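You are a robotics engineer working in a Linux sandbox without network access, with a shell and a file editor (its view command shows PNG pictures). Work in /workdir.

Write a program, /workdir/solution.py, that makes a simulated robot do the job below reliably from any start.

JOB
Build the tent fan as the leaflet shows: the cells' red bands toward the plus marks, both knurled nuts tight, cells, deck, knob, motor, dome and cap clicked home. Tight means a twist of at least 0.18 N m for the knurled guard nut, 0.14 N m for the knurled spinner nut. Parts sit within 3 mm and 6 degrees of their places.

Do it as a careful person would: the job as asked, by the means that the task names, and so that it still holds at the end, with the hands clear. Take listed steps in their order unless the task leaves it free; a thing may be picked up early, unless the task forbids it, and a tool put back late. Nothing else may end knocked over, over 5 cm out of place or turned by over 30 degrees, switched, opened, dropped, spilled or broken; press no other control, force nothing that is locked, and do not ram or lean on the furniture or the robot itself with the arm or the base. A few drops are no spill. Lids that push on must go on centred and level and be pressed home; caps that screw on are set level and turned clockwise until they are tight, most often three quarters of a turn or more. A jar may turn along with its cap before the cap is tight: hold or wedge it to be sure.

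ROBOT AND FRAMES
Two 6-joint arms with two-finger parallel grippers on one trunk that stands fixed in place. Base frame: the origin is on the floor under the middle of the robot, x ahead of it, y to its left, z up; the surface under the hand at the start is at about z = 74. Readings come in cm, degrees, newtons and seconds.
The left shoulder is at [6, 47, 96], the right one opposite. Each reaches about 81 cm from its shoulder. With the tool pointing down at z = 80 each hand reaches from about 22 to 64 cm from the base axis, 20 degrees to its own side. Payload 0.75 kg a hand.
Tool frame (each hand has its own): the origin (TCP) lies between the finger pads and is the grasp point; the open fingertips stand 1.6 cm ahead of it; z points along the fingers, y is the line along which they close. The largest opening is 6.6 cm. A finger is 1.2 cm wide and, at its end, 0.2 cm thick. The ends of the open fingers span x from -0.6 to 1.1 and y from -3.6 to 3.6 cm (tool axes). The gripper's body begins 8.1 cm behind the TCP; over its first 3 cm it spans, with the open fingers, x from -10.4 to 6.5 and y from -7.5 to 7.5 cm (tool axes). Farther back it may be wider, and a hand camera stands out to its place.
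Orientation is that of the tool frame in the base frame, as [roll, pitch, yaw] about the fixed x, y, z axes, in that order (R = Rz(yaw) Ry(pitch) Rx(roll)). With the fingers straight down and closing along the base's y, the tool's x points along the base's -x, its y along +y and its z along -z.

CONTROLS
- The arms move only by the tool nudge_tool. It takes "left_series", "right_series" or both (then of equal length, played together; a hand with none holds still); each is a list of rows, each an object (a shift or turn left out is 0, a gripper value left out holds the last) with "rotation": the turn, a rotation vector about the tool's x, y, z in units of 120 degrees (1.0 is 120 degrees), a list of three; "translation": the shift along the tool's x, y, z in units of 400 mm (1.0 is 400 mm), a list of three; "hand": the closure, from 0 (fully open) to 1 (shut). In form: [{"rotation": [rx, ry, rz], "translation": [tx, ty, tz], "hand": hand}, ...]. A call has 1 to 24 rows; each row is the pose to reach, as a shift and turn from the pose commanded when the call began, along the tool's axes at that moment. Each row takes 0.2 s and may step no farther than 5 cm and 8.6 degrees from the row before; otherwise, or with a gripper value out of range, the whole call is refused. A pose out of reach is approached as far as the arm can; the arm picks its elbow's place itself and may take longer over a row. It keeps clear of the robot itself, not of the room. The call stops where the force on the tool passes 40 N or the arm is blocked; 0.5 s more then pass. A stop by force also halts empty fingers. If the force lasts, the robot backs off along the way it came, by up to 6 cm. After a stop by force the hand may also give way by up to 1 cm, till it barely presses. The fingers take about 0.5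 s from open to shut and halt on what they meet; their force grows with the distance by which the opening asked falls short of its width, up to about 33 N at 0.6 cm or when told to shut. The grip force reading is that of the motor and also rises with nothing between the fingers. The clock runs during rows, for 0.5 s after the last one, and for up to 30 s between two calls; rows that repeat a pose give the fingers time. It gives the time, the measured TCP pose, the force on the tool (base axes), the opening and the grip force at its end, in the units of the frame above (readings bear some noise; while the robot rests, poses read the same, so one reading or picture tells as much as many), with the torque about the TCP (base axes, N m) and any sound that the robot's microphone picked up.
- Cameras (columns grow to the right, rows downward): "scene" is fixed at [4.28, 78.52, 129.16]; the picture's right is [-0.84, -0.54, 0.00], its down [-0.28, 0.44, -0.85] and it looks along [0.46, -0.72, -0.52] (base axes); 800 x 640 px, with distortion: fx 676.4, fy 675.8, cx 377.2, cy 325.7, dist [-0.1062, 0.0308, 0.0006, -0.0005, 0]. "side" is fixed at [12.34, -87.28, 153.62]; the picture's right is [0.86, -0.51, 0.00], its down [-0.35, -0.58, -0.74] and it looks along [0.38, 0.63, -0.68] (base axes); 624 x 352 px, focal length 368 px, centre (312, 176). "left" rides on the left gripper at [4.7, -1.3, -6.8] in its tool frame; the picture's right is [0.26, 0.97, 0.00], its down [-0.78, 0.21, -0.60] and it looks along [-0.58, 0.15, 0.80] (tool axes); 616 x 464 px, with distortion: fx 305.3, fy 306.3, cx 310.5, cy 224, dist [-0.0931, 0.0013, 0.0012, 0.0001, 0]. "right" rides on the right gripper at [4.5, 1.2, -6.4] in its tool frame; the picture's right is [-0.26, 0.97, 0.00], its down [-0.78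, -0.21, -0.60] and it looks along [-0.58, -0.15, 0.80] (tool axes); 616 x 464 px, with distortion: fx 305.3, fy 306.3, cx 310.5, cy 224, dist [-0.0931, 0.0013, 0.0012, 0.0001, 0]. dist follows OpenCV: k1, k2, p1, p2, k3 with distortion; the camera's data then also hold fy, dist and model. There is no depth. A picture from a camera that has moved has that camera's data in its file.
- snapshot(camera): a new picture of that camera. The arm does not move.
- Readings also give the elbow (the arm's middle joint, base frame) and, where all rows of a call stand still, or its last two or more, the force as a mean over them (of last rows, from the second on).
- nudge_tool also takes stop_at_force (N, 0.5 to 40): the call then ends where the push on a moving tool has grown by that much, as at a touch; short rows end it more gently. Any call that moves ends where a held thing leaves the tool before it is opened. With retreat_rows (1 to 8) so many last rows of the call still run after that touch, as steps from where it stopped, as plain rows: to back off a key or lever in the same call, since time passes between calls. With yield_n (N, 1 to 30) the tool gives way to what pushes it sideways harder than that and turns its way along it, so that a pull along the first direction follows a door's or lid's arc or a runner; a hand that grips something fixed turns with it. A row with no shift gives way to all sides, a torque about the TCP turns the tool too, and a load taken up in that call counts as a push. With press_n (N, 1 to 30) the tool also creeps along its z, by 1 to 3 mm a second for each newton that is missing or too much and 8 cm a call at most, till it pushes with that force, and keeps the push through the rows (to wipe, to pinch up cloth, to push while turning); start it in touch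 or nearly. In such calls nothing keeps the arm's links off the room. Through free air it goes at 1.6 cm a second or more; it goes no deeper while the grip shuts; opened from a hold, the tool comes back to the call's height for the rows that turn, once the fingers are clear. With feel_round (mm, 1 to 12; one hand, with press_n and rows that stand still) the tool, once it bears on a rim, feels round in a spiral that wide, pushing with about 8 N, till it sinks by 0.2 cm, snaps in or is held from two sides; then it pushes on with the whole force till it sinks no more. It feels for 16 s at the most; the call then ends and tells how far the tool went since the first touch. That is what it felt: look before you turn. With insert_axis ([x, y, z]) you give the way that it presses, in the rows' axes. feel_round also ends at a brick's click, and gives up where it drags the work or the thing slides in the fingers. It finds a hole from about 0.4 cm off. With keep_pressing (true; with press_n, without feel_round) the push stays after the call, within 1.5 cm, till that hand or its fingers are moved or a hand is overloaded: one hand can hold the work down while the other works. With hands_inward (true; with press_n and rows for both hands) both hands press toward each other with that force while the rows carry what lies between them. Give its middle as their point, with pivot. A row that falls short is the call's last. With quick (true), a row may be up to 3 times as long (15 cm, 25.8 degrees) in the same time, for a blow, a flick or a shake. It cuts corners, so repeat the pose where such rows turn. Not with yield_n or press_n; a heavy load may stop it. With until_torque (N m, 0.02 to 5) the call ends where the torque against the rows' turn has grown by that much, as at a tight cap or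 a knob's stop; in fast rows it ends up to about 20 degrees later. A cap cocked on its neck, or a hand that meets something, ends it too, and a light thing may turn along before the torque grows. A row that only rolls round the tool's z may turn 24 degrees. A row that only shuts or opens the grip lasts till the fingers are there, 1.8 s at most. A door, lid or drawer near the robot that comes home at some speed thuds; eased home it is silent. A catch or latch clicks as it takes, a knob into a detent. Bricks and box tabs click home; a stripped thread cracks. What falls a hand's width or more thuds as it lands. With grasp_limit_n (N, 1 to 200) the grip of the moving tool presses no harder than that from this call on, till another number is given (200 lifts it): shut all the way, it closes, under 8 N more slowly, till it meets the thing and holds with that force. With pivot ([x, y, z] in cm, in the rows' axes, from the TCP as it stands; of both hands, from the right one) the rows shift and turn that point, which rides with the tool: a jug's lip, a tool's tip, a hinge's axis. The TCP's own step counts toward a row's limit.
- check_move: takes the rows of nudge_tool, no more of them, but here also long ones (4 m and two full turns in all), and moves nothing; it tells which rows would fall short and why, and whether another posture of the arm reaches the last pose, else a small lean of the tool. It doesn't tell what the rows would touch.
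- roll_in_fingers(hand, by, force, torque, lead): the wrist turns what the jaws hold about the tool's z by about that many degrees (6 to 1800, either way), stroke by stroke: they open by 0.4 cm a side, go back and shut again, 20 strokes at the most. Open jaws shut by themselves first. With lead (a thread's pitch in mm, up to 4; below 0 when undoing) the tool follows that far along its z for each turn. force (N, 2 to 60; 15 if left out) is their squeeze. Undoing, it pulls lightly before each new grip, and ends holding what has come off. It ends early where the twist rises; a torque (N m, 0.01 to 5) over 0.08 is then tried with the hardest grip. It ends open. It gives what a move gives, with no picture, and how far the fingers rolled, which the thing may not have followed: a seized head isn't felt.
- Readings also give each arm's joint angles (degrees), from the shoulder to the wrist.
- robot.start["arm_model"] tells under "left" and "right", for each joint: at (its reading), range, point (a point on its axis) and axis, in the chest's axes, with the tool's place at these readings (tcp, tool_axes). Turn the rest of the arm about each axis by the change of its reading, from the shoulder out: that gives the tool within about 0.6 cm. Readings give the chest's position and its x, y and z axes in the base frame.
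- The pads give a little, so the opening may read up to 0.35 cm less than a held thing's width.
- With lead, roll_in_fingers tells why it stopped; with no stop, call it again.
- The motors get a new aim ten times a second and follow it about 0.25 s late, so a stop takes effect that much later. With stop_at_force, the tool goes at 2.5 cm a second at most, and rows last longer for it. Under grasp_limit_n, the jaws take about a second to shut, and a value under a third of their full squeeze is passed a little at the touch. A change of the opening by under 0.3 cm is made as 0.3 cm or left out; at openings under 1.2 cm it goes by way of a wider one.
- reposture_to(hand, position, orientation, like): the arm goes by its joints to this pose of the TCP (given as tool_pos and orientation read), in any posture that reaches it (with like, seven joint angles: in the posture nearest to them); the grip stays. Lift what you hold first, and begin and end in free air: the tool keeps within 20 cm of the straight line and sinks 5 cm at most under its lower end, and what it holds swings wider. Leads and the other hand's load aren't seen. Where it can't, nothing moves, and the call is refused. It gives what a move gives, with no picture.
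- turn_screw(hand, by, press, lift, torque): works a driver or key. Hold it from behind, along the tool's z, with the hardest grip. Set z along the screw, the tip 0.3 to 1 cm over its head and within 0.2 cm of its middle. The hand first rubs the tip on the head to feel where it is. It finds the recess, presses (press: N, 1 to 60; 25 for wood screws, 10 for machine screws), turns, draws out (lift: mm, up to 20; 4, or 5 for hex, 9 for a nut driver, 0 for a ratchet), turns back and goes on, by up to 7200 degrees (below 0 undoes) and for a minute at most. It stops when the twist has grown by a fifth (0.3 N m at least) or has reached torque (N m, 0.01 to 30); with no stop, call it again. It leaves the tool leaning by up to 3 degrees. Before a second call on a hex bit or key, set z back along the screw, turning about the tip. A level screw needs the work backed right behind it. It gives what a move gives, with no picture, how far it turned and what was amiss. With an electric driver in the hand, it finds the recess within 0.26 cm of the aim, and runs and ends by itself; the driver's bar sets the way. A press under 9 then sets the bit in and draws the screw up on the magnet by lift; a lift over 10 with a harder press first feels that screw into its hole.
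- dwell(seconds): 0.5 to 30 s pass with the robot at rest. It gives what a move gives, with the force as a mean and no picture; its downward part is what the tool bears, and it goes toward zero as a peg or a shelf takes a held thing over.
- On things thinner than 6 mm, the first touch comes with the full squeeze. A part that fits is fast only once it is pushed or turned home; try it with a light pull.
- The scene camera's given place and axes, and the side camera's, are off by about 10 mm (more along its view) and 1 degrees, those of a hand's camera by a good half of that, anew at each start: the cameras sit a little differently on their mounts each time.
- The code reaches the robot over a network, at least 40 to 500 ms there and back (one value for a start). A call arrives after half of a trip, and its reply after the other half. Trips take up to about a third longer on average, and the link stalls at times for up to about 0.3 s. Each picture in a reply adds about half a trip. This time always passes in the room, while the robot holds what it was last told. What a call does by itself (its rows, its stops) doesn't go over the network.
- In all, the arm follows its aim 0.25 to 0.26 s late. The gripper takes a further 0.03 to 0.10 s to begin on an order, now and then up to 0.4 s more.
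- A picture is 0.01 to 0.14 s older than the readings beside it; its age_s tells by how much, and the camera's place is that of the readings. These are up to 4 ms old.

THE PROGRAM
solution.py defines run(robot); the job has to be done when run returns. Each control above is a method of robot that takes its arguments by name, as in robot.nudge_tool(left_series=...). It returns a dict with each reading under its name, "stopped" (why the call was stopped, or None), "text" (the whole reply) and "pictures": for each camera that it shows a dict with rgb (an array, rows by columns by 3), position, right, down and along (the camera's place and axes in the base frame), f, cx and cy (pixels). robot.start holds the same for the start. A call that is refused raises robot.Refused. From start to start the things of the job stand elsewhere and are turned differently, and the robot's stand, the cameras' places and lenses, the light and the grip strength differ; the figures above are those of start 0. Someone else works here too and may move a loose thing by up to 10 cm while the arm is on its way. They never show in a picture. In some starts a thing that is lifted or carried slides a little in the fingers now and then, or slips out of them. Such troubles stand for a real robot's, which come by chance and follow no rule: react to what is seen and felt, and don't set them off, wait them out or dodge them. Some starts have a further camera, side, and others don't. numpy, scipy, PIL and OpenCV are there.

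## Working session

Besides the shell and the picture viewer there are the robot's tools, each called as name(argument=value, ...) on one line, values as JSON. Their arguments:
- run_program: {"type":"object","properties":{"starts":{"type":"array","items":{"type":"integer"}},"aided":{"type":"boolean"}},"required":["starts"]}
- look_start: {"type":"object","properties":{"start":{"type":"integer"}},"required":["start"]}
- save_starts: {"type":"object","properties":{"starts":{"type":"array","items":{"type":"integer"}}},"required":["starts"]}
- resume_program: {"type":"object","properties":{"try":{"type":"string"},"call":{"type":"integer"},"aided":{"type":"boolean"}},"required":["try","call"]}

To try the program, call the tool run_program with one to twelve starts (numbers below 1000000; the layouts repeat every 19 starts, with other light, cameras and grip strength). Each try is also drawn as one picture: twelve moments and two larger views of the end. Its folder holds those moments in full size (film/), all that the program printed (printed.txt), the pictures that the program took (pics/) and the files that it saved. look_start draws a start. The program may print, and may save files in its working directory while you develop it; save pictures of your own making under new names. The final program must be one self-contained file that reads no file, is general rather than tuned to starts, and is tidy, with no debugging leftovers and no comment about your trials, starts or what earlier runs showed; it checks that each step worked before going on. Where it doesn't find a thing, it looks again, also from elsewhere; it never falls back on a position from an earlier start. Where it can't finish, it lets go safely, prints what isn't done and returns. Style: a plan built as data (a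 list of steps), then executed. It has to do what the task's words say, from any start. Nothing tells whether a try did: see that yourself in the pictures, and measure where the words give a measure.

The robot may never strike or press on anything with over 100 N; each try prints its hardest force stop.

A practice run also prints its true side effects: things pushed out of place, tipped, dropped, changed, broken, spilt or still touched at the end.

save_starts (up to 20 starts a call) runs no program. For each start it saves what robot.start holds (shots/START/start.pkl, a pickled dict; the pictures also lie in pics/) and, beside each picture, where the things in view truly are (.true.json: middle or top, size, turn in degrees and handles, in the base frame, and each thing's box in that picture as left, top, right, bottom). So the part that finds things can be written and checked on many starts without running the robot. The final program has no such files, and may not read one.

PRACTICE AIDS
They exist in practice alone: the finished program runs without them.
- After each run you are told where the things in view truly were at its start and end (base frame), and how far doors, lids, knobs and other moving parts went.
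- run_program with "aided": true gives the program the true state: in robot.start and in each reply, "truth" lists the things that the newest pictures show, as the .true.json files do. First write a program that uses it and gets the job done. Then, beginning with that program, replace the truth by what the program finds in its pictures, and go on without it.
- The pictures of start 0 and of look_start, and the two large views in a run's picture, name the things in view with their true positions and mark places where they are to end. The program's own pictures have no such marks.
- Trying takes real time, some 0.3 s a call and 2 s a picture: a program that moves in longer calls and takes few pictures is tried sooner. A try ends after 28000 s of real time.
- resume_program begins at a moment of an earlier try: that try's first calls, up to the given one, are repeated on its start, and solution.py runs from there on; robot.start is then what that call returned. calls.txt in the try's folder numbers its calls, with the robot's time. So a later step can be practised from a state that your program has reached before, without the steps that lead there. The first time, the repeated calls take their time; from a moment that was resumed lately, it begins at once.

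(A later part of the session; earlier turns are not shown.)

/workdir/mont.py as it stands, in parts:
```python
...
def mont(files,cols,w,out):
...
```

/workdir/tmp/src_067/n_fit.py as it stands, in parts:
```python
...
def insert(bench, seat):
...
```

```bash
cd /workdir && cat src/n_fit.py src/o_plan.py
```

```text
# ---------------------------------------------------------------- fitting the parts

# frame: the part's place in the base. Heights above it: hover, where it clears all that is built; entry, where
# it meets its guide; firm, below which it may be pressed. force: the least with which it is pressed, unless it
# clicks. room: how far the fingers can open there. lean: the fingers' slope along x, to keep them off a wall.
# wiggle: the degrees by which it may be turned to and fro to get past a snag. twist: for a nut, how tight it has
# to be (N m). presses: the kinds to press on while a catch is open; spare: how many catches may be left for a
# later step, as the motor's lets go when something knocks the top of the fan.
Seat = namedtuple("Seat", "kind frame hover entry firm force room lean wiggle twist presses spare",
                  defaults=(1.1, 0.0, 0, 0.0, (), 0))
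# The fingers' opening, and the height over a part's origin, at which to press on it.
PRESSING = dict(cell=(0, 0.9), deck=(3.5, 1.8), knob=(0, 1.4), motor=(2.55, 3.0), propeller=(1.8, 2.44),
                dome=(3.7, 4.2), cap=(0, 1.4))
THREAD = 0.62
ASIDE = ((0, 0, 0), (0, 0, 0), (1, 0, 1), (-1, 0, -1), (0, 1, -1), (0, -1, 1))
RAMP = (4, 8, 12, 16, 20, 24, 28, 31)
HARDEST = 34
FEW_EDGES = 45


def bear_down(hand, forces, enough=lambda force: False):
    """Presses where the hand is, harder and harder."""
    place = hand.local
    for force in forces:
        hand.push(shifted(place, (hand.local[2, 3] - place[2, 3] - 0.1) * Z), force)
        if enough(force) or hand.force > HARDEST:
            break


def bear_home(bench, least=0):
    """Presses with so many newtons at least, and harder while a catch is open."""
    bear_down(bench.builder, RAMP, lambda force: force >= least and not bench.open_catches())


def see_work(bench):
    """A view by the builder, which has to show the base or what is built on it, as far as the load lets it."""
    hand, base, place = bench.builder, bench.base, bench.base.middle()
    view = in_hand(bench, hand) if hand.load else bench.look(hand)
    shown = view.has(base, POOR_FIT) or view.edges_of(base)[0] < FEW_EDGES if hand.load else view.has(base)
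    if not shown or norm(base.middle() - place) > 2:
        raise Trouble("the base is not where it was")
    return view


def peek(bench, view):
    """Looks at the work from aside, past the load that hides it, until two views show it or one at least."""
    hand, points, marker, shown = bench.builder, bench.points(), view.marker(bench.base), 0
    shifts = [carry(turn(Z, yaw), (way, 0, rise)) for way, rise in ((7, 0), (11, 0), (14, 3)) for yaw in range(0, 360, 30)]
    options = [(shifted(hand.local, shift), 12 * norm(shift) - min(view.edges_after(marker, shift), 250))
               for shift in shifts if laden_room(hand, shifted(hand.local, shift), points) > 1]
    for _ in range(3):
        tool, _ = cheapest(options, lambda tool: posture_cost(hand, tool))
        if tool is None or shown == 2:
            break
        bench.travel(hand, hand.joints_for(tool))
        shown += in_hand(bench, hand).has(bench.base)
        options = [(other, cost) for other, cost in options if gap(other, tool)[0] > 10]
    if not shown:
        raise Trouble("the base does not show")


def come_over(bench, place, roll, point=TIPS):
    """Brings this point of the tool straight down to a place in the base's frame, with the wrist so rolled."""
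    hand = bench.builder

    def tool(above):
        target = carry(bench.base.world(), place + above * Z)
        yaw = yaw_of(target - shoulder(hand.side)) - roll
        return pose(target, DOWN, yaw) @ pose(-point)
    if gap(hand.local, tool(3))[1] > 30 or norm((hand.local - tool(3))[:2, 3]) > 1.5:
        bench.travel(hand, hand.joints_for(tool(5)))
    hand.go(tool(3))
    see_work(bench)
    hand.go(tool(1))
    see_work(bench)
    for above in (0.65, 0.3, 0.0):
        hand.creep(tool(above), point)


def press_on(bench, part):
    """Presses on top of a fitted part with the fingertips."""
    hand, (opening, height) = bench.builder, PRESSING[part.kind]
    hand.open_to(opening)
    come_over(bench, part.seat.frame[:3, 3] + (height + 0.9) * Z, np.clip(SIDE[hand.side] * hand.q[5], -120, 120))
    hand.descend(2.0)
    bear_home(bench)
    hand.push(hand.local)
    withdraw(hand, 3)


class Fitting:
    """The part that the builder holds, on its way into a seat."""

    def __init__(self, bench, seat):
        self.bench, self.hand, self.part, self.seat = bench, bench.builder, bench.builder.load, seat
        self.frame, self.aside = seating(bench, self.part, seat, inv(self.part.local))[0], np.eye(4)
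        if self.frame is None:
            raise Trouble(f"the {seat.kind} is held in a way that does not suit its seat")

    def tool(self, height):
        return self.bench.base.world() @ shifted(self.aside @ self.frame, height * Z) @ inv(self.part.local)

    def offset(self):
        """Where the part is from its seat."""
        return (inv(self.bench.base.world()) @ self.part.world() - self.aside @ self.frame)[:3, 3]

    def hover(self):
        for _ in range(3):
            self.bench.travel(self.hand, self.hand.joints_for(self.tool(self.seat.hover)))
            view = in_hand(self.bench, self.hand)
            if view.edges_of(self.bench.base)[0] < 2 * FEW_EDGES or not view.has(self.bench.base):
                peek(self.bench, view)
                self.bench.travel(self.hand, self.hand.joints_for(self.tool(self.seat.hover)))
            if norm(self.offset()[:2]) < 0.8:
                return
        raise Trouble(f"the {self.seat.kind} does not get over its seat")

    def line_up(self):
        """Comes down by sight to just over the entry; tells whether the part is well centred there."""
        entry = self.seat.entry
        self.hover()
        for height in (entry + 2.0, entry + 1.3):
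            self.hand.go(self.tool(height))
            see_work(self.bench)
        for height in (entry + 0.85, entry + 0.4):
            self.hand.creep(self.tool(height), self.part.local[:3, 3])
        return norm(self.offset()[:2]) < 0.12

    def ease(self):
        """Pushes lightly on the part and wiggles it; tells whether that got it past its snag."""
        past = max(self.offset()[2] - 0.25, self.seat.firm)
        bear_down(self.hand, RAMP[:2], lambda force: self.offset()[2] < past)
        for way in (1, -2, 1) if self.seat.wiggle else ():
            if self.offset()[2] > past:
                self.hand.roll(way * self.seat.wiggle, self.seat.wiggle / 2, self.part.local[:3, 3])
        return self.offset()[2] < past

    def sink(self):
        """Lowers the part until it bears on something that does not give; tells whether it went in."""
        for _ in range(6):
            self.hand.descend(self.offset()[2] + 0.3)
            aside, height = norm(self.offset()[:2]), self.offset()[2]
            if height < self.seat.firm or aside > 0.25 and height > self.seat.entry - 0.5 or not self.ease():
                break
            self.hand.push(self.hand.local)
        return self.offset()[2] < self.seat.firm and norm(self.offset()[:2]) < 0.7

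    def press(self):
        """Presses the part down, and until all catches are shut if it bears on one."""
        if self.part.kind in self.seat.presses:
            bear_home(self.bench, self.seat.force)
        else:
            bear_down(self.hand, [self.seat.force])

    def let_go(self):
        belief, hand, part = self.bench.belief, self.hand, self.part
        hand.push(hand.local)
        hand.open_to(max(GRIPS[part.kind].width + self.seat.room, 1.6))
        hand.load, part.last_hold = None, part.local
        belief.attach(part, self.bench.base)
        belief.loosen(part, SLID)
        belief.loosen(self.bench.base, NUDGED)
        withdraw(hand, 4)


def insert(bench, seat):
    hand = bench.builder
    part = min(bench.loose(seat.kind), key=lambda part: (not part.known, norm(part.middle() - bench.site)))
    fetch(bench, part, seat)
    fitting, snaps = Fitting(bench, seat), bench.sounds["snap"]
    for x, y, yaw in ASIDE:
        fitting.aside = pose(0.12 * np.array((x, y, 0)), yaw=2.5 * yaw * (seat.kind == "motor"))
        if any(fitting.line_up() for _ in range(3)) and fitting.sink():
            part.seat, part.snaps_before = seat, snaps
            fitting.press()
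            fitting.let_go()
            return part
        hand.push(hand.local)
        hand.go(shifted(hand.local, (seat.hover - fitting.offset()[2]) * Z))
    raise Trouble(f"the {seat.kind} does not go in")


def home_of(bench, part):
    """Where in the base a part should be, turned as it is."""
    return inv(bench.base.world()) @ part.twin_of(bench.base.world() @ part.seat.frame)


def settle(bench, part):
    """From now on the part is known to be home."""
    turned = 3.0 if part.kind == "dome" else 1.0
    bench.belief.reset(part, home_of(bench, part), bench.base, spread_of(0.02, (0.2, 0.2, turned)))


def misplaced(bench, part, view):
    """Whether a view shows that a part which was let go in its seat is not there."""
    home, fit = home_of(bench, part), view.fits.get(part)
    off, tilt = (part.local - home)[:3, 3], angle(part.local[:3, 2], home[:3, 2])
    if view.shows(part):
        return norm(off[:2]) > 0.7 or off[2] > 0.45 + (THREAD if part.seat.twist else 0) or tilt > 7
    return bool(fit) and fit.count > 25 and fit.share < POOR_FIT


def check_seat(bench, part):
    """A part that has not clicked home is taken again if it clings to a finger, is misplaced, or should have clicked."""
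    hand, view = bench.builder, see_work(bench)
    if part.kind in CLICKING and not bench.open_catches():
        return
    if not view.shows(part) and view.shows_in_fingers(part):
        hand.shut(GRIPS[part.kind].force)
        bench.belief.reset(part, part.last_hold, hand, SLID)
        hand.load, part.seat = part, None
        raise Trouble(f"the {part.kind} clings to a finger")
    silent = part.kind in CLICKING and bench.sounds["snap"] == part.snaps_before
    if silent or misplaced(bench, part, view):
        bench.belief.loosen(part, SLID)
        if misplaced(bench, part, bench.look_at(hand, part.middle(), 22) or view) or silent:
            bench.belief.attach(part, None)
            part.seat = None
            raise Trouble(f"the {part.kind} does not sit in its place")


def fit_part(bench, seat):
    """Puts a part into this seat, unless one is there, and sees that it has stayed."""
    part = next((part for part in bench.parts if part.seat is seat), None) or insert(bench, seat)
    for pressed in (part, *bench.parts):
        if pressed.seat and pressed.kind in seat.presses and bench.open_catches():
            press_on(bench, pressed)
    check_seat(bench, part)
    if seat.presses and bench.open_catches() > seat.spare:
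        raise Trouble("a catch does not click")
    if part.kind in CLICKING:
        settle(bench, part)
    return part


# ---------------------------------------------------------------- tightening and the last press

STROKE = 300
MARGIN_OF_TWIST = 1.8


class Tightening:
    """The builder's fingers at a nut that sits on its thread."""

    def __init__(self, bench, nut):
        self.bench, self.hand, self.nut, self.seat = bench, bench.builder, nut, nut.seat
        self.width, self.height = GRIPS[nut.kind].width, 0.5

    def place(self):
        return self.seat.frame[:3, 3] + self.height * Z

    def let_go(self):
        self.hand.open_to(self.width + self.seat.room)

    def grip(self, force):
        """Tells whether the fingers shut on the nut; if they met the wider hub or nothing, their height is put right."""
        self.hand.shut(force)
        excess = self.hand.width - self.width
        if -0.45 < excess < 0.15:
            return True
        self.height = np.clip(self.height + math.copysign(0.2, excess), 0.3, 0.9)
        self.let_go()
        return False

    def run_down(self):
        """Spins the nut down its thread, with a light grip and push, until it resists or the fingers roll off it."""
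        hand, point, centred = self.hand, TIPS * Z, False
        for _ in range(12):
            if not centred:
                come_over(self.bench, self.place(), -STROKE / 2, point)
            centred = False
            if not self.grip(12):
                continue
            hand.relax(8)
            stopped = hand.roll(STROKE, 15, until_torque=0.12)
            self.bench.belief.loosen(self.nut, spread_of((0.01, 0.01, 0.12), 0.1))
            hand.relax()
            if hand.width < self.width - 0.45:
                withdraw(hand, 3)
            self.let_go()
            if stopped:
                return
            hand.roll(-STROKE, 23)
            see_work(self.bench)
            centred = np.abs(carry(inv(self.bench.base.world()) @ hand.local, point) - self.place()).max() < 0.2
        raise Trouble(f"the {self.seat.kind} does not run down")

    def wring(self):
        """Turns the nut on in small steps under a push and the hardest grip; tells whether it got tight."""
        hand, twists, tight = self.hand, [], False
        come_over(self.bench, self.place() - 0.1 * Z, -20)
        hand.relax()
        for _ in range(3):
            hand.roll(2, 2, TIPS)
            twists.append(hand.twist)
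        if self.grip(200):
            bear_home(self.bench)
            bear_down(hand, [10])
            for _ in range(8):
                hand.roll(4, 2, TIPS)
                tight = hand.twist - np.mean(twists) >= MARGIN_OF_TWIST * self.seat.twist
                if tight:
                    break
            bear_home(self.bench)
            hand.push(hand.local)
            self.let_go()
        return tight


def tighten(bench, seat):
    tightening, bench.base.period = Tightening(bench, fit_part(bench, seat)), PERIOD["dome"]
    for part in bench.parts:
        if part.carrier() is bench.base:
            part.shape = SPUN.get(part.kind, part.shape)
    tightening.let_go()
    for _ in range(6):
        tightening.run_down()
        if tightening.wring():
            settle(bench, tightening.nut)
            return withdraw(bench.builder, 4)
    raise Trouble(f"the {seat.kind} does not get tight")


def press_home(bench):
    """Presses on top of the fan until any catch below that has let go takes again."""
    for _ in range(4):
        if bench.open_catches():
            press_on(bench, bench.parts[-1])
    if bench.open_catches():
        raise Trouble("a catch does not stay shut")


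# ---------------------------------------------------------------- the plan

Step = namedtuple("Step", "name action arguments", defaults=((),))
ATTEMPTS = 6


def fitting_of(name, *seat, **more):
    return Step(f"fit {name}", fit_part, (Seat(*seat, **more),))


def screwing_of(name, *seat, **more):
    fitting = fitting_of(name, *seat, **more)
    return fitting, Step(f"tighten {name}", tighten, fitting.arguments)


PLAN = [
    Step("see how the cameras sit", find_cameras),
    Step("find the parts", survey),
    Step("bring the base to a free place", place_base),
    *(fitting_of(f"cell {bay + 1}", "cell", pose((CELL_BAYS[bay], 1.88, 1.5)) @ turn(X, -90), 4.5, 1.2, 0.95, 0,
                 room=0.5, lean=lean, presses=["cell"]) for bay, lean in ((0, -0.2), (3, 0.2), (1, 0), (2, 0))),
    fitting_of("the speed board", "board", pose((1.2, -4.3, 1.15)), 4.0, 0.6, 0.25, 4, room=0.5, presses=["cell"]),
    fitting_of("the deck", "deck", pose(2.6 * Z), 4.8, 1.5, 0.2, 0, presses=["deck"]),
    fitting_of("the knob", "knob", pose((4.2, -4.3, 3.5)), 4.0, 0.85, 0.5, 0, presses=["knob", "deck"]),
    fitting_of("the motor", "motor", pose(3.4 * Z), 4.0, 1.0, 0.5, 0, wiggle=5, presses=["motor", "knob"]),
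    fitting_of("the sleeve", "sleeve", pose(3.4 * Z), 10.0, 1.0, 0.5, 4, presses=["motor"]),
    fitting_of("the guard bowl", "bowl", pose(6.4 * Z), 7.0, 1.6, 0.6, 4),
    *screwing_of("the guard nut", "nut", pose(6.66 * Z), 6.8, 1.45, THREAD + 0.38, 4, twist=0.18),
    fitting_of("the propeller", "propeller", pose(8.35 * Z), 6.4, 3.35, 0.3, 4, wiggle=12, presses=["propeller"], spare=1),
    *screwing_of("the spinner nut", "spinner", pose(10.75 * Z), 4.0, 0.95, THREAD + 0.25, 4, twist=0.14),
    fitting_of("the dome", "dome", pose(9.73 * Z), 4.5, 0.5, 0.35, 12, presses=["dome"], spare=1),
    fitting_of("the cap", "cap", pose(13.33 * Z), 3.7, 0.65, 0.4, 0, presses=["cap"], spare=1),
    Step("press everything home", press_home),
]


def free_fingers(hand):
    """Opens the fingers, unless they hold a load, and lifts them away from what they were at."""
    if hand.closure == 1 and not hand.load:
        hand.open_to(max(hand.width + 0.6, 1.6))
    if hand.local[2, 3] < TABLE + 19:
        hand.follow([raised(hand, hand.local, height) for height in (1.5, 3.0, 4.5)], 2.0)


def recover(bench):
    """Frees the hands after a trouble, and sets down what they still hold."""
    for hand in bench.hands:
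        hand.relax()
        if hand.load and not holds(bench, hand):
            hand.load.fallen = True
            hand.load.rest_on_table(bench.belief, hand.load.world(), ANYWHERE)
            hand.load = None
        free_fingers(hand)
        if hand.load:
            set_down(bench, hand)
    if bench.base.placed and all(distances(bench.base.middle(), part) > 5 for part in bench.loose()[1:]):
        locate(bench, bench.base)


def clear_hand(bench, hand):
    """Lowers what a hand still holds onto whatever is under it, lets go and draws back."""
    if hand.load:
        hand.land(shifted(hand.local, (TABLE - carry(hand.load.world(), hand.load.shape.points)[:, 2].min()) * Z))
        hand.load.rest_on_table(bench.belief, hand.load.world(), NUDGED)
        hand.load = None
    free_fingers(hand)
    bench.park(hand)


def attempt(name, action):
    """Tells whether an action ran to its end."""
    try:
        action()
    except (Trouble, ValueError) as trouble:
        print(f"{name}: {trouble}")
        return False
    return True


def carry_out(bench, step):
    for _ in range(ATTEMPTS):
        if attempt(step.name, lambda: step.action(bench, *step.arguments)):
            return True
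        if not any(attempt("recover", lambda: recover(bench)) for _ in range(3)):
            break
    return False


def execute(bench, plan):
    undone = list(plan)
    while undone and carry_out(bench, undone[0]):
        undone.pop(0)
    for hand in bench.hands:
        attempt("clear the hands", lambda: clear_hand(bench, hand))
    print("Not done: " + "; ".join(step.name for step in undone) if undone else "The fan is built.")


def run(robot):
    execute(Bench(robot), PLAN)
```

```bash
cd /workdir && cat src/f_belief.py | head -80; cat mont.py dev.py build.py; ls runs/067_start3003/pics | head -60; head -50 runs/067_start3003/calls.txt
```

```text
# ---------------------------------------------------------------- what is known, and how well

TABLE = 74.0


def spread_of(shift, degrees):
    """Covariance of a step; each argument is one deviation or three."""
    return np.diag(np.concatenate([np.ones(3) * shift, np.ones(3) * np.radians(degrees)]) ** 2)


class Body:
    """Something with an uncertain pose in its parent's frame."""

    def __init__(self, local, parent=None, shape=None):
        self.local, self.parent, self.shape, self.slot = local, parent, shape, None

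    def world(self):
        return self.local if self.parent is None else self.parent.world() @ self.local

    def own_slopes(self):
        return np.eye(6)

    def correct(self, step):
        self.local = self.local @ step_pose(step)


class Belief:
    """A Kalman filter over the arms' errors, the cameras' mounts and the parts' poses."""

    def __init__(self):
        self.bodies, self.spread = [], np.zeros((0, 0))

    def add(self, body, spread):
        body.slot = slice(len(self.spread), len(self.spread) + len(spread))
        self.bodies.append(body)
        self.spread = np.pad(self.spread, (0, len(spread)))
        self.spread[body.slot, body.slot] = spread
        return body

    def slopes(self, body):
        """The step of a body, in its own axes, for a change of the state."""
        out, below = np.zeros((6, len(self.spread))), np.eye(4)
        while body is not None:
            if body.slot:
                out[:, body.slot] = adjoint(inv(below)) @ body.own_slopes()
            body, below = body.parent, body.local @ below
        return out

    def relative(self, body, other):
        """A body's pose in another's frame, and its slopes."""
        frame = body.world() if other is None else inv(other.world()) @ body.world()
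        return frame, self.slopes(body) - adjoint(inv(frame)) @ self.slopes(other)

    def fuse(self, slopes, noise, stiffness, pull):
        """Takes in a measurement of a step, given as the curvature and slope of its misfit."""
        link = self.spread @ slopes.T
        gain = link @ inv(np.eye(len(pull)) + stiffness @ (slopes @ link + noise))
        self.spread -= gain @ stiffness @ link.T
        self.spread = (self.spread + self.spread.T) / 2
        change = gain @ pull
        for body in self.bodies:
            body.correct(change[body.slot])

    def attach(self, body, parent):
        """From now on the body moves with this parent."""
        local, slopes = self.relative(body, parent)
        mapping = np.eye(len(self.spread))
        mapping[body.slot] = slopes
        self.spread, body.local, body.parent = mapping @ self.spread @ mapping.T, local, parent

    @staticmethod
    def in_own_axes(body, spread):
        turning = adjoint(pose(axes=body.world()[:3, :3].T))
        return turning @ spread @ turning.T

    def loosen(self, body, spread):
        """The body may have moved by so much, along the world's axes."""
        self.spread[body.slot, body.slot] += self.in_own_axes(body, spread)
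import sys,cv2,numpy as np
def mont(files,cols,w,out):
    ims=[]
    for f in files:
        im=cv2.imread(f) if isinstance(f,str) else f
        s=w/im.shape[1]
        im=cv2.resize(im,None,fx=s,fy=s,interpolation=cv2.INTER_AREA if s<1 else cv2.INTER_CUBIC)
        if isinstance(f,str): cv2.putText(im,f[-32:],(4,14),0,0.45,(0,255,255),1)
        ims.append(im)
    h=max(i.shape[0] for i in ims)
    rows=(len(ims)+cols-1)//cols
    o=np.zeros((rows*h,cols*w,3),np.uint8)
    for k,im in enumerate(ims):
        r,c=divmod(k,cols); o[r*h:r*h+im.shape[0],c*w:c*w+min(w,im.shape[1])]=im[:,:w]
    cv2.imwrite(out,o)
if __name__=='__main__':
    mont(sys.argv[4:],int(sys.argv[2]),int(sys.argv[3]),sys.argv[1])
import sys, os, pickle, glob, json, time
import numpy as np, cv2
sys.path.insert(0,'/workdir')
from mont import mont
np.set_printoptions(precision=2, suppress=True, linewidth=170)
def source(letters='abcdefghijklmno'):
    return ''.join(open(f).read() for f in sorted(glob.glob('/workdir/src/?_*.py')) if os.path.basename(f)[0] in letters)
def use(g,letters='abcdefghijklmno'):
    for f in sorted(glob.glob('/workdir/src/?_*.py')):
        if os.path.basename(f)[0] in letters: exec(compile(open(f).read(),f,'exec'),g)
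def loadpic(f):
    if f.endswith('.pkl'):
        r=pickle.load(open(f,'rb')); return list(r['pictures'].values())[0]
    d=json.load(open(f[:-4]+'.json')); d['rgb']=cv2.imread(f)[:,:,::-1].copy(); return d
def draw(pic,outs,scale=2,box=None,gamma=0.75):
    im=cv2.resize((255*(pic.rgb[:,:,::-1]/255)**gamma).astype(np.uint8),None,fx=scale,fy=scale,interpolation=cv2.INTER_CUBIC)
    allp=[]
    for o,fr in outs:
        if not o.count: continue
        px=pic.project(o.points@fr[:3,:3].T+fr[:3,3]); r,w,_=o.pull(fr,0.8); allp.append(px)
        for p,ww in zip(px,w):
            c=(0,255,0) if ww>0.5 else (0,0,255)
            cv2.circle(im,tuple(((p+0.5)*scale*16-8).astype(int)),14,c,-1,cv2.LINE_AA,4)
    if box and allp:
        P=np.concatenate(allp); c=(P.min(0)+P.max(0))/2*scale; h=int(((P.max(0)-P.min(0)).max()/2+box)*scale)
        im=cv2.getRectSubPix(im,(2*h,2*h),tuple(np.round(c)))
    return im
# usage: build.py dev [state.bin] [stop index] | build.py final
import sys,base64
sys.path[:0]=['/workdir','/workdir/tmp']
from dev import *
s=source()
if sys.argv[1]!='final':
    s+=open('tmp/devkit.py').read()+open('tmp/devkit2.py').read().split('def checkpoint')[0]+'STATE=None; N0=0; STOP=None\n'
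    for a in sys.argv[2:]:
        if a.endswith('.bin'): s+=f"STATE={base64.b64encode(open(a,'rb').read())!r}; N0={int(os.path.basename(a).split('_')[1])}\n"
        else: s+=f'STOP={int(a)}\n'
    s+=open('tmp/devrun.py').read()
    if sys.argv[1]!='dev': s+=open(sys.argv[1]).read()
open('solution.py','w').write(s)
# static checks: undefined globals, unknown attributes, unused names
import dis,builtins,types,ast,re
g={}; code=compile(s,'solution.py','exec'); exec(code,g)
def walk(c):
    yield c
    for k in c.co_consts:
        if isinstance(k,types.CodeType): yield from walk(k)
for c in walk(code):
    for i in dis.get_instructions(c):
        if i.opname=='LOAD_GLOBAL' and i.argval not in g and not hasattr(builtins,i.argval): print('UNDEFINED',i.argval,'in',c.co_name)
src=source(); tree=ast.parse(src)
stored={n.attr for n in ast.walk(tree) if isinstance(n,ast.Attribute) and isinstance(n.ctx,ast.Store)}|{n.name for n in ast.walk(tree) if isinstance(n,ast.FunctionDef)}
fields={f for v in g.values() if isinstance(v,type) for f in dir(v)}
for n in ast.walk(tree):
    if isinstance(n,ast.Attribute) and isinstance(n.ctx,ast.Load) and n.attr not in stored|fields and not any(hasattr(m,n.attr) for m in (g['np'],g['np'].ndarray,g['np'].linalg,g['cv2'],g['math'],re,list,dict,str,set,slice,g['np'].ufunc,g['np'].random,g['np'].random.Generator)) and n.attr not in('Refused','start'): print('ATTRIBUTE?',n.attr,n.lineno)
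names=[n.name for n in ast.walk(tree) if isinstance(n,(ast.FunctionDef,ast.ClassDef))]+[t.id for n in tree.body if isinstance(n,ast.Assign) for t in ast.walk(n) if isinstance(t,ast.Name) and isinstance(t.ctx,ast.Store)]
for n in names:
    if len(re.findall(rf'\b{n}\b',src))<2 and not n.startswith('__'): print('UNUSED',n)
for k,l in enumerate(src.split('\n')):
    if len(l)>124: print('LONG',k+1,len(l))
000_left.json
000_left.png
000_right.json
000_right.png
000_scene.json
000_scene.png
000_side.json
000_side.png
002_left.json
002_left.png
004_left.json
004_left.png
006_left.json
006_left.png
009_right.json
009_right.png
011_right.json
011_right.png
013_right.json
013_right.png
017_left.json
017_left.png
020_left.json
020_left.png
023_left.json
023_left.png
026_left.json
026_left.png
030_right.json
030_right.png
033_right.json
033_right.png
036_right.json
036_right.png
039_right.json
039_right.png
042_right.json
042_right.png
045_right.json
045_right.png
048_right.json
048_right.png
050_right.json
050_right.png
056_right.json
056_right.png
059_right.json
059_right.png
065_right.json
065_right.png
069_right.json
069_right.png
071_right.json
071_right.png
073_right.json
073_right.png
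079_right.json
079_right.png
083_right.json
083_right.png
1 1.2 s nudge_tool
2 1.3 s snapshot
3 2.5 s nudge_tool
4 2.6 s snapshot
5 3.8 s nudge_tool
6 3.9 s snapshot
7 15.6 s nudge_tool
8 15.7 s snapshot
9 16.9 s nudge_tool
10 16.9 s snapshot
11 18.4 s nudge_tool
12 18.4 s snapshot
13 31.1 s nudge_tool
14 33.1 s nudge_tool
15 33.1 s snapshot
16 39.3 s nudge_tool
17 39.4 s snapshot
18 45.2 s nudge_tool
19 45.3 s snapshot
20 50.7 s nudge_tool
21 50.8 s snapshot
22 55.6 s nudge_tool
23 59.0 s nudge_tool
24 59.1 s snapshot
25 64.3 s nudge_tool
26 64.4 s snapshot
27 69.7 s nudge_tool
28 69.7 s snapshot
29 74.9 s nudge_tool
30 75.0 s snapshot
31 80.9 s nudge_tool
32 81.0 s snapshot
33 83.1 s nudge_tool
34 85.3 s nudge_tool
35 85.3 s snapshot
36 86.7 s nudge_tool
37 86.8 s snapshot
38 87.7 s nudge_tool
39 87.7 s snapshot
40 88.7 s nudge_tool
41 89.4 s nudge_tool
42 90.8 s nudge_tool
43 92.0 s nudge_tool
44 92.1 s snapshot
45 93.4 s nudge_tool
46 94.3 s nudge_tool
47 94.4 s snapshot
48 95.9 s nudge_tool
49 97.2 s nudge_tool
50 98.7 s nudge_tool
```

View /workdir/runs/067_start3003/film.png

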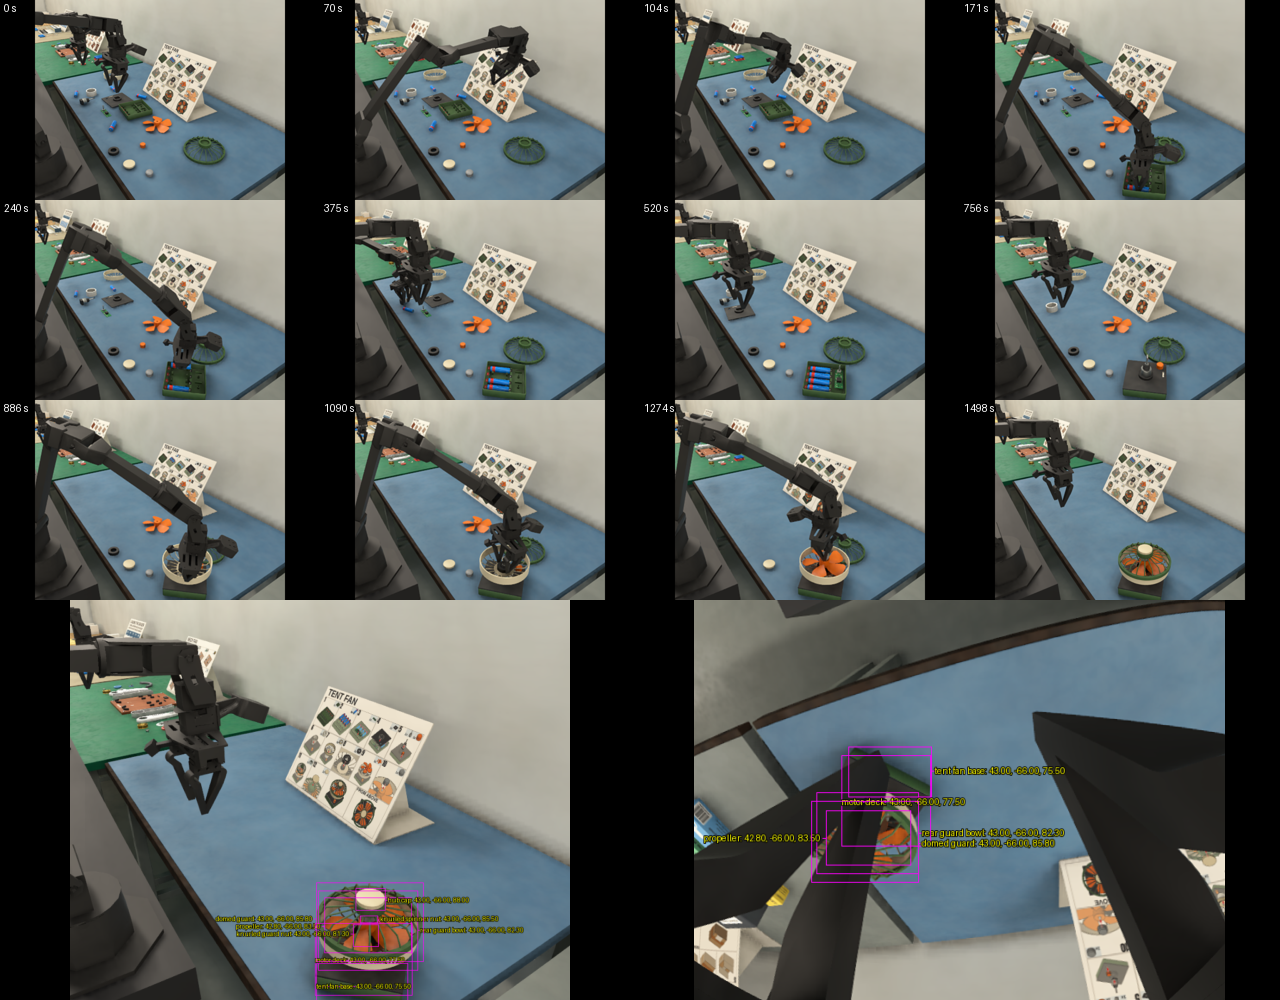

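```bash
cd /workdir && ls runs/067_start3003/film; awk '$2>380 && $2<530 && /snapshot/' runs/067_start3003/calls.txt | tr '\n' ';'; ls runs/067_start3003/pics/*.png | sed 's/.*\///' | tr '\n' ' ' | cut -c1-2200
```

```text
00_0s.png
01_70s.png
02_104s.png
03_171s.png
04_240s.png
05_375s.png
06_520s.png
07_756s.png
08_886s.png
09_1090s.png
10_1274s.png
11_1498s.png
268 386.2 s snapshot;271 392.1 s snapshot;273 393.3 s snapshot;275 394.3 s snapshot;280 399.2 s snapshot;284 410.6 s snapshot;286 412.1 s snapshot;288 413.5 s snapshot;303 428.6 s snapshot;306 434.4 s snapshot;310 442.2 s snapshot;312 443.6 s snapshot;314 444.8 s snapshot;319 449.7 s snapshot;323 460.1 s snapshot;325 461.4 s snapshot;327 462.5 s snapshot;340 475.2 s snapshot;344 483.6 s snapshot;350 498.7 s snapshot;352 499.9 s snapshot;354 500.8 s snapshot;359 505.1 s snapshot;361 508.1 s snapshot;371 524.9 s snapshot;000_left.png 000_right.png 000_scene.png 000_side.png 002_left.png 004_left.png 006_left.png 009_right.png 011_right.png 013_right.png 017_left.png 020_left.png 023_left.png 026_left.png 030_right.png 033_right.png 036_right.png 039_right.png 042_right.png 045_right.png 048_right.png 050_right.png 056_right.png 059_right.png 065_right.png 069_right.png 071_right.png 073_right.png 079_right.png 083_right.png 094_right.png 096_right.png 1004_right.png 1006_right.png 1008_right.png 100_right.png 1018_right.png 1020_right.png 1022_right.png 102_right.png 1032_right.png 1034_right.png 1036_right.png 1047_right.png 1049_right.png 104_right.png 1051_right.png 1061_right.png 1063_right.png 1065_right.png 1076_right.png 1078_right.png 109_right.png 1112_right.png 1115_right.png 1117_right.png 1119_right.png 1124_right.png 1126_right.png 1128_right.png 1130_right.png 113_right.png 1145_right.png 1148_right.png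 1151_right.png 1153_right.png 1155_right.png 115_right.png 1160_right.png 1163_right.png 1165_right.png 1167_right.png 117_right.png 1183_right.png 135_right.png 140_right.png 143_right.png 145_right.png 147_right.png 153_right.png 157_right.png 166_right.png 170_right.png 172_right.png 174_right.png 180_right.png 183_right.png 185_right.png 187_right.png 202_right.png 206_left.png 210_left.png 212_left.png 215_left.png 220_left.png 223_left.png 235_right.png 239_right.png 241_right.png 243_right.png 248_right.png 253_right.png 255_right.png 257_right.png 273_right.png 277_left.png 281_left.png 283_left.png 285_left.png 290_left.png 292_left.png 304_right.png 307_right.png 309_right.png 311_right.png 317_right.png 321_right.png 323_right.png 325_right.png 341_right.png 344_right.png 349_right.png 351_right.png 353_right.png 358_right.png 362_right.png 364_right.png 366_right.png 380_right.png 384_right.png 391_left.png 393_left.png 395_left.png 400_left.png 402_left.png 413_right.png 416_right.png 418_right.png 420_right.png 425_right.png 430_right.png 432_right.png 434_right.png 437_right.png 439_right.png 459_right.png 462_right.png 465_right.png 467_right.png 469_right.png 474_right.png 477_right.png 479_right.png 481_right.png 497_right.png 501_left.png 504_left
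```

```bash
cd /workdir && P=runs/067_start3003/pics; ./py mont.py tmp/m.png 3 520 $P/135_right.png $P/202_right.png $P/273_right.png $P/341_right.png $P/366_right.png $P/380_right.png runs/067_start3003/film/06_520s.png $P/430_right.png $P/432_right.png $P/434_right.png $P/437_right.png $P/459_right.png
```

```text
(no output)
```

View /workdir/tmp/m.png

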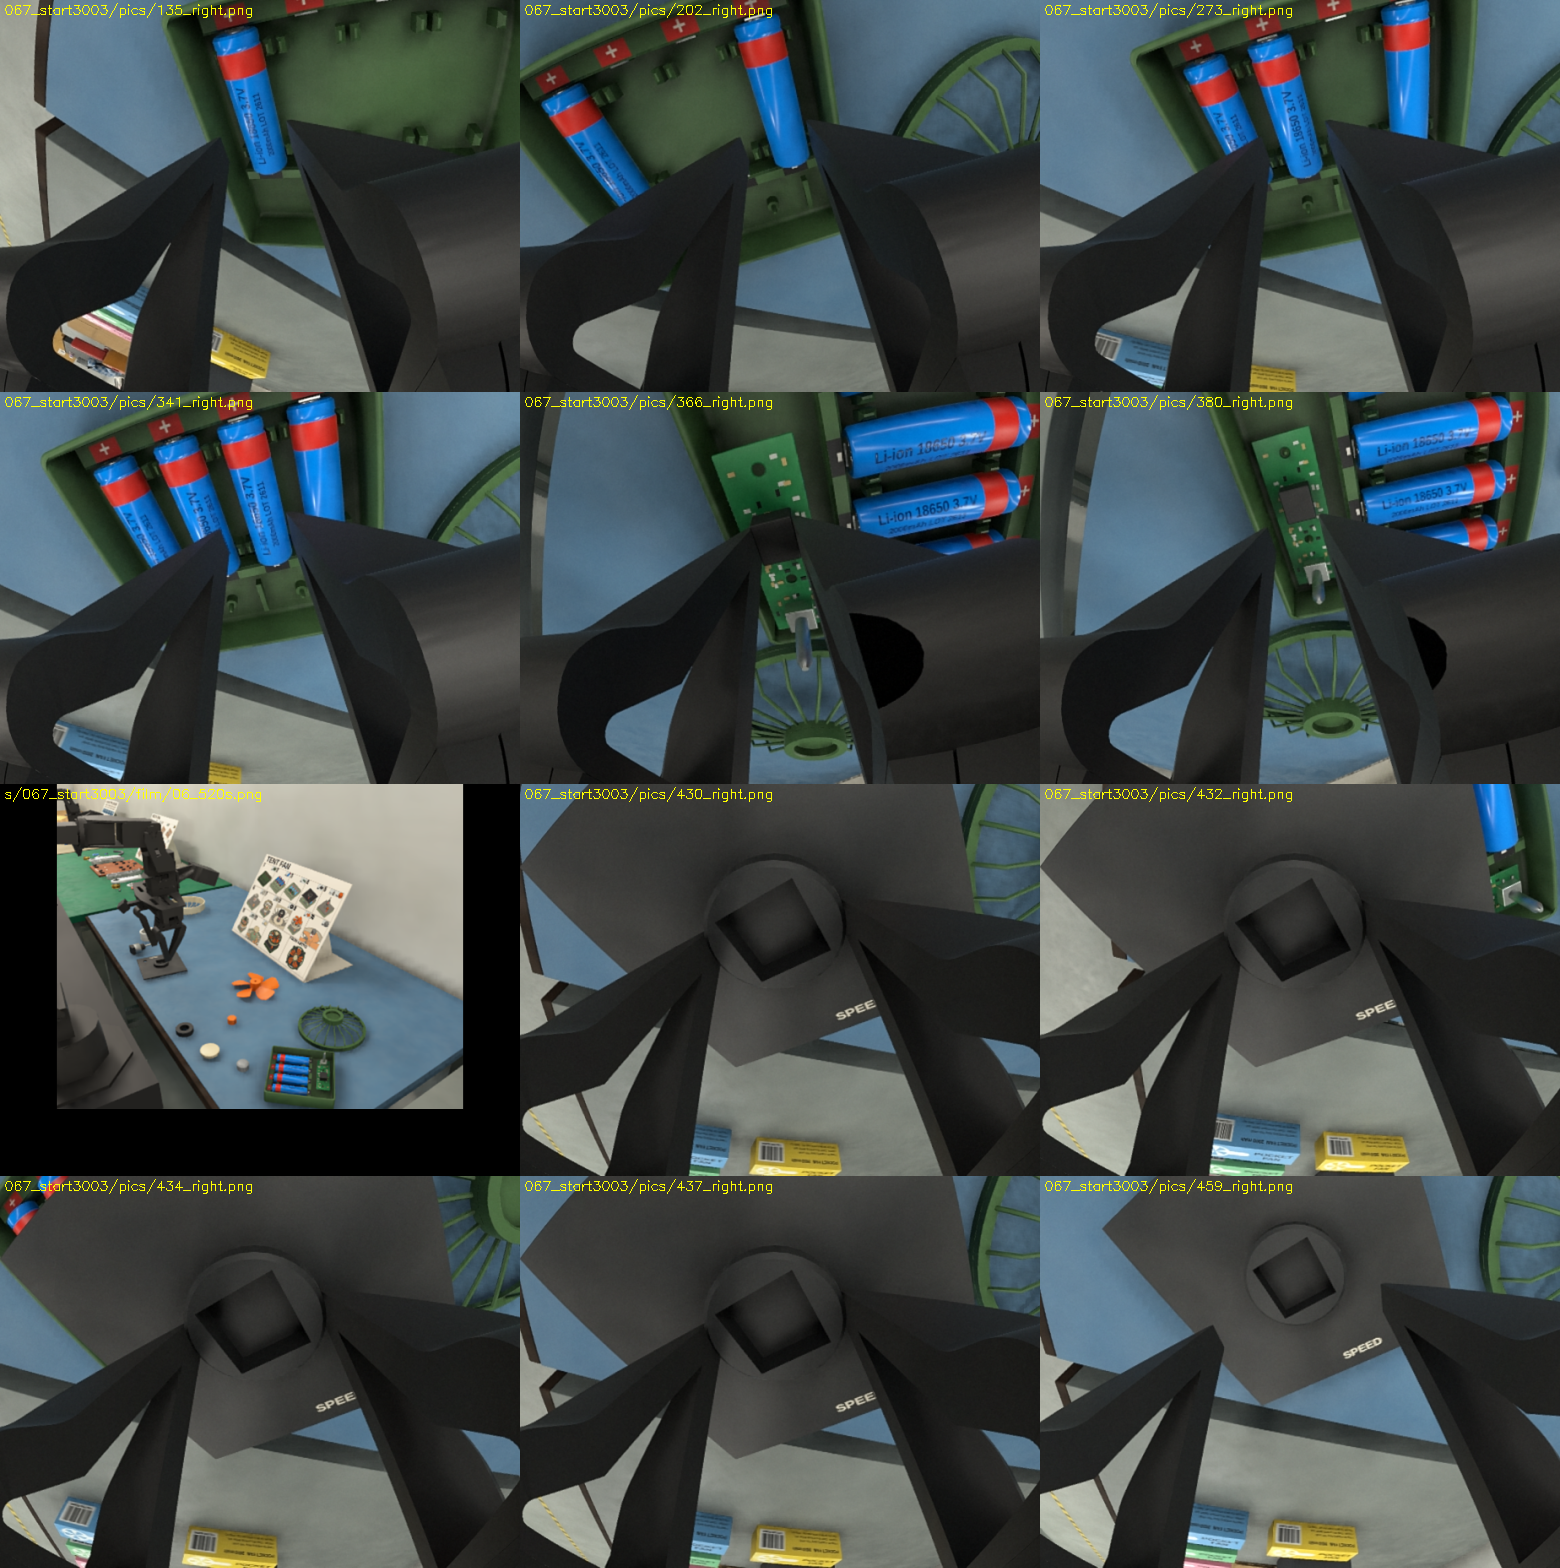

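```bash
cd /workdir && cat > tmp/cells.py <<'EOF'
# usage: cells.py RUN  -> montage of the picture per try that shows most red band + green base
import sys,glob,cv2,numpy as np,os
sys.path.insert(0,'/workdir')
from mont import mont
fs=[]
for d in sorted(glob.glob(f'/workdir/runs/{sys.argv[1]}_start*')):
    best=(-1,None)
    for f in glob.glob(d+'/pics/*.png'):
        b=os.path.basename(f); n=int(b.split('_')[0])
        if n<60 or n>750: continue
        im=cv2.imread(f)[::2,::2].astype(float)+10; B,G,R=im.transpose(2,0,1)
        red=((R>2.2*G)&(R>2.2*B)&(G<1.25*B)).astype(np.uint8)
        blue=((B>2.2*R)&(B>1.25*G)).astype(np.uint8)
        k,lab,st,_=cv2.connectedComponentsWithStats(red)
        near=cv2.dilate(blue,np.ones((5,5)))
        ar=sorted([st[i,4] for i in range(1,k) if (near[lab==i]).sum()>12],reverse=True)+[0]*4
        if ar[3]>best[0]: best=(ar[3],f)
    fs.append(best[1])
mont(fs,4,400,'/workdir/tmp/m.png')
EOF
./py tmp/cells.py 067
```

```text
(no output)
```

View /workdir/tmp/m.png

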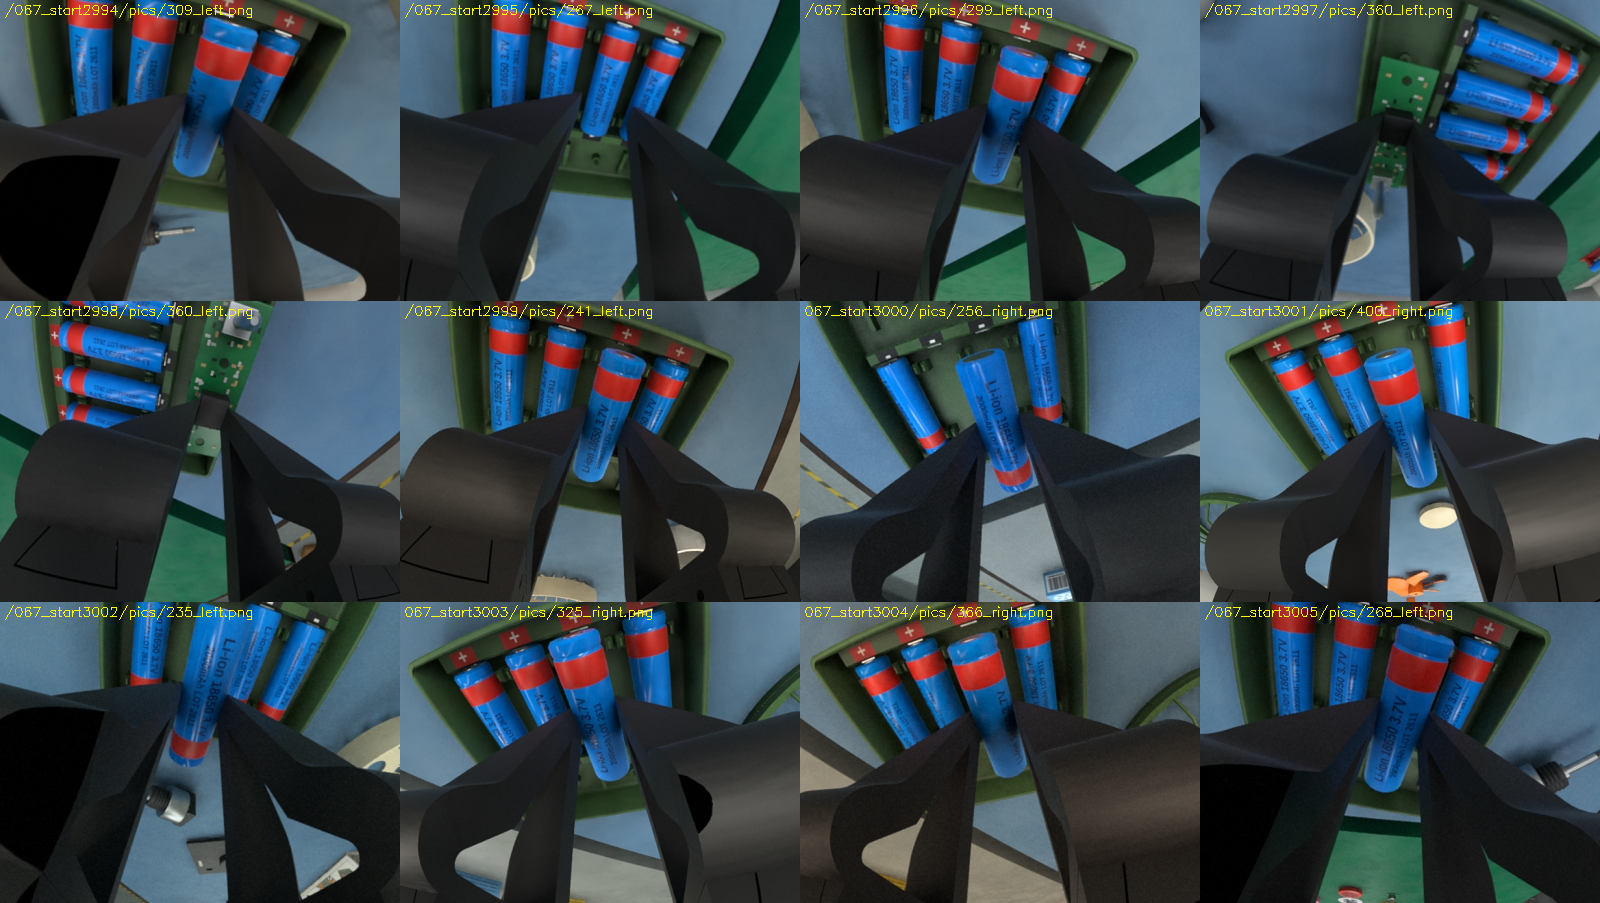

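```bash
cd /workdir && A=$(ls runs/067_start3000/pics/*.png | awk -F/ '{split($4,a,"_"); if(a[1]>300&&a[1]<385)print}' | awk 'NR%2==0' | head -12); B=$(ls runs/067_start3002/pics/*.png | awk -F/ '{split($4,a,"_"); if(a[1]>236&&a[1]<345)print}' | awk 'NR%2==1' | head -12); ./py mont.py tmp/m.png 6 270 $A $B
```

```text
(no output)
```

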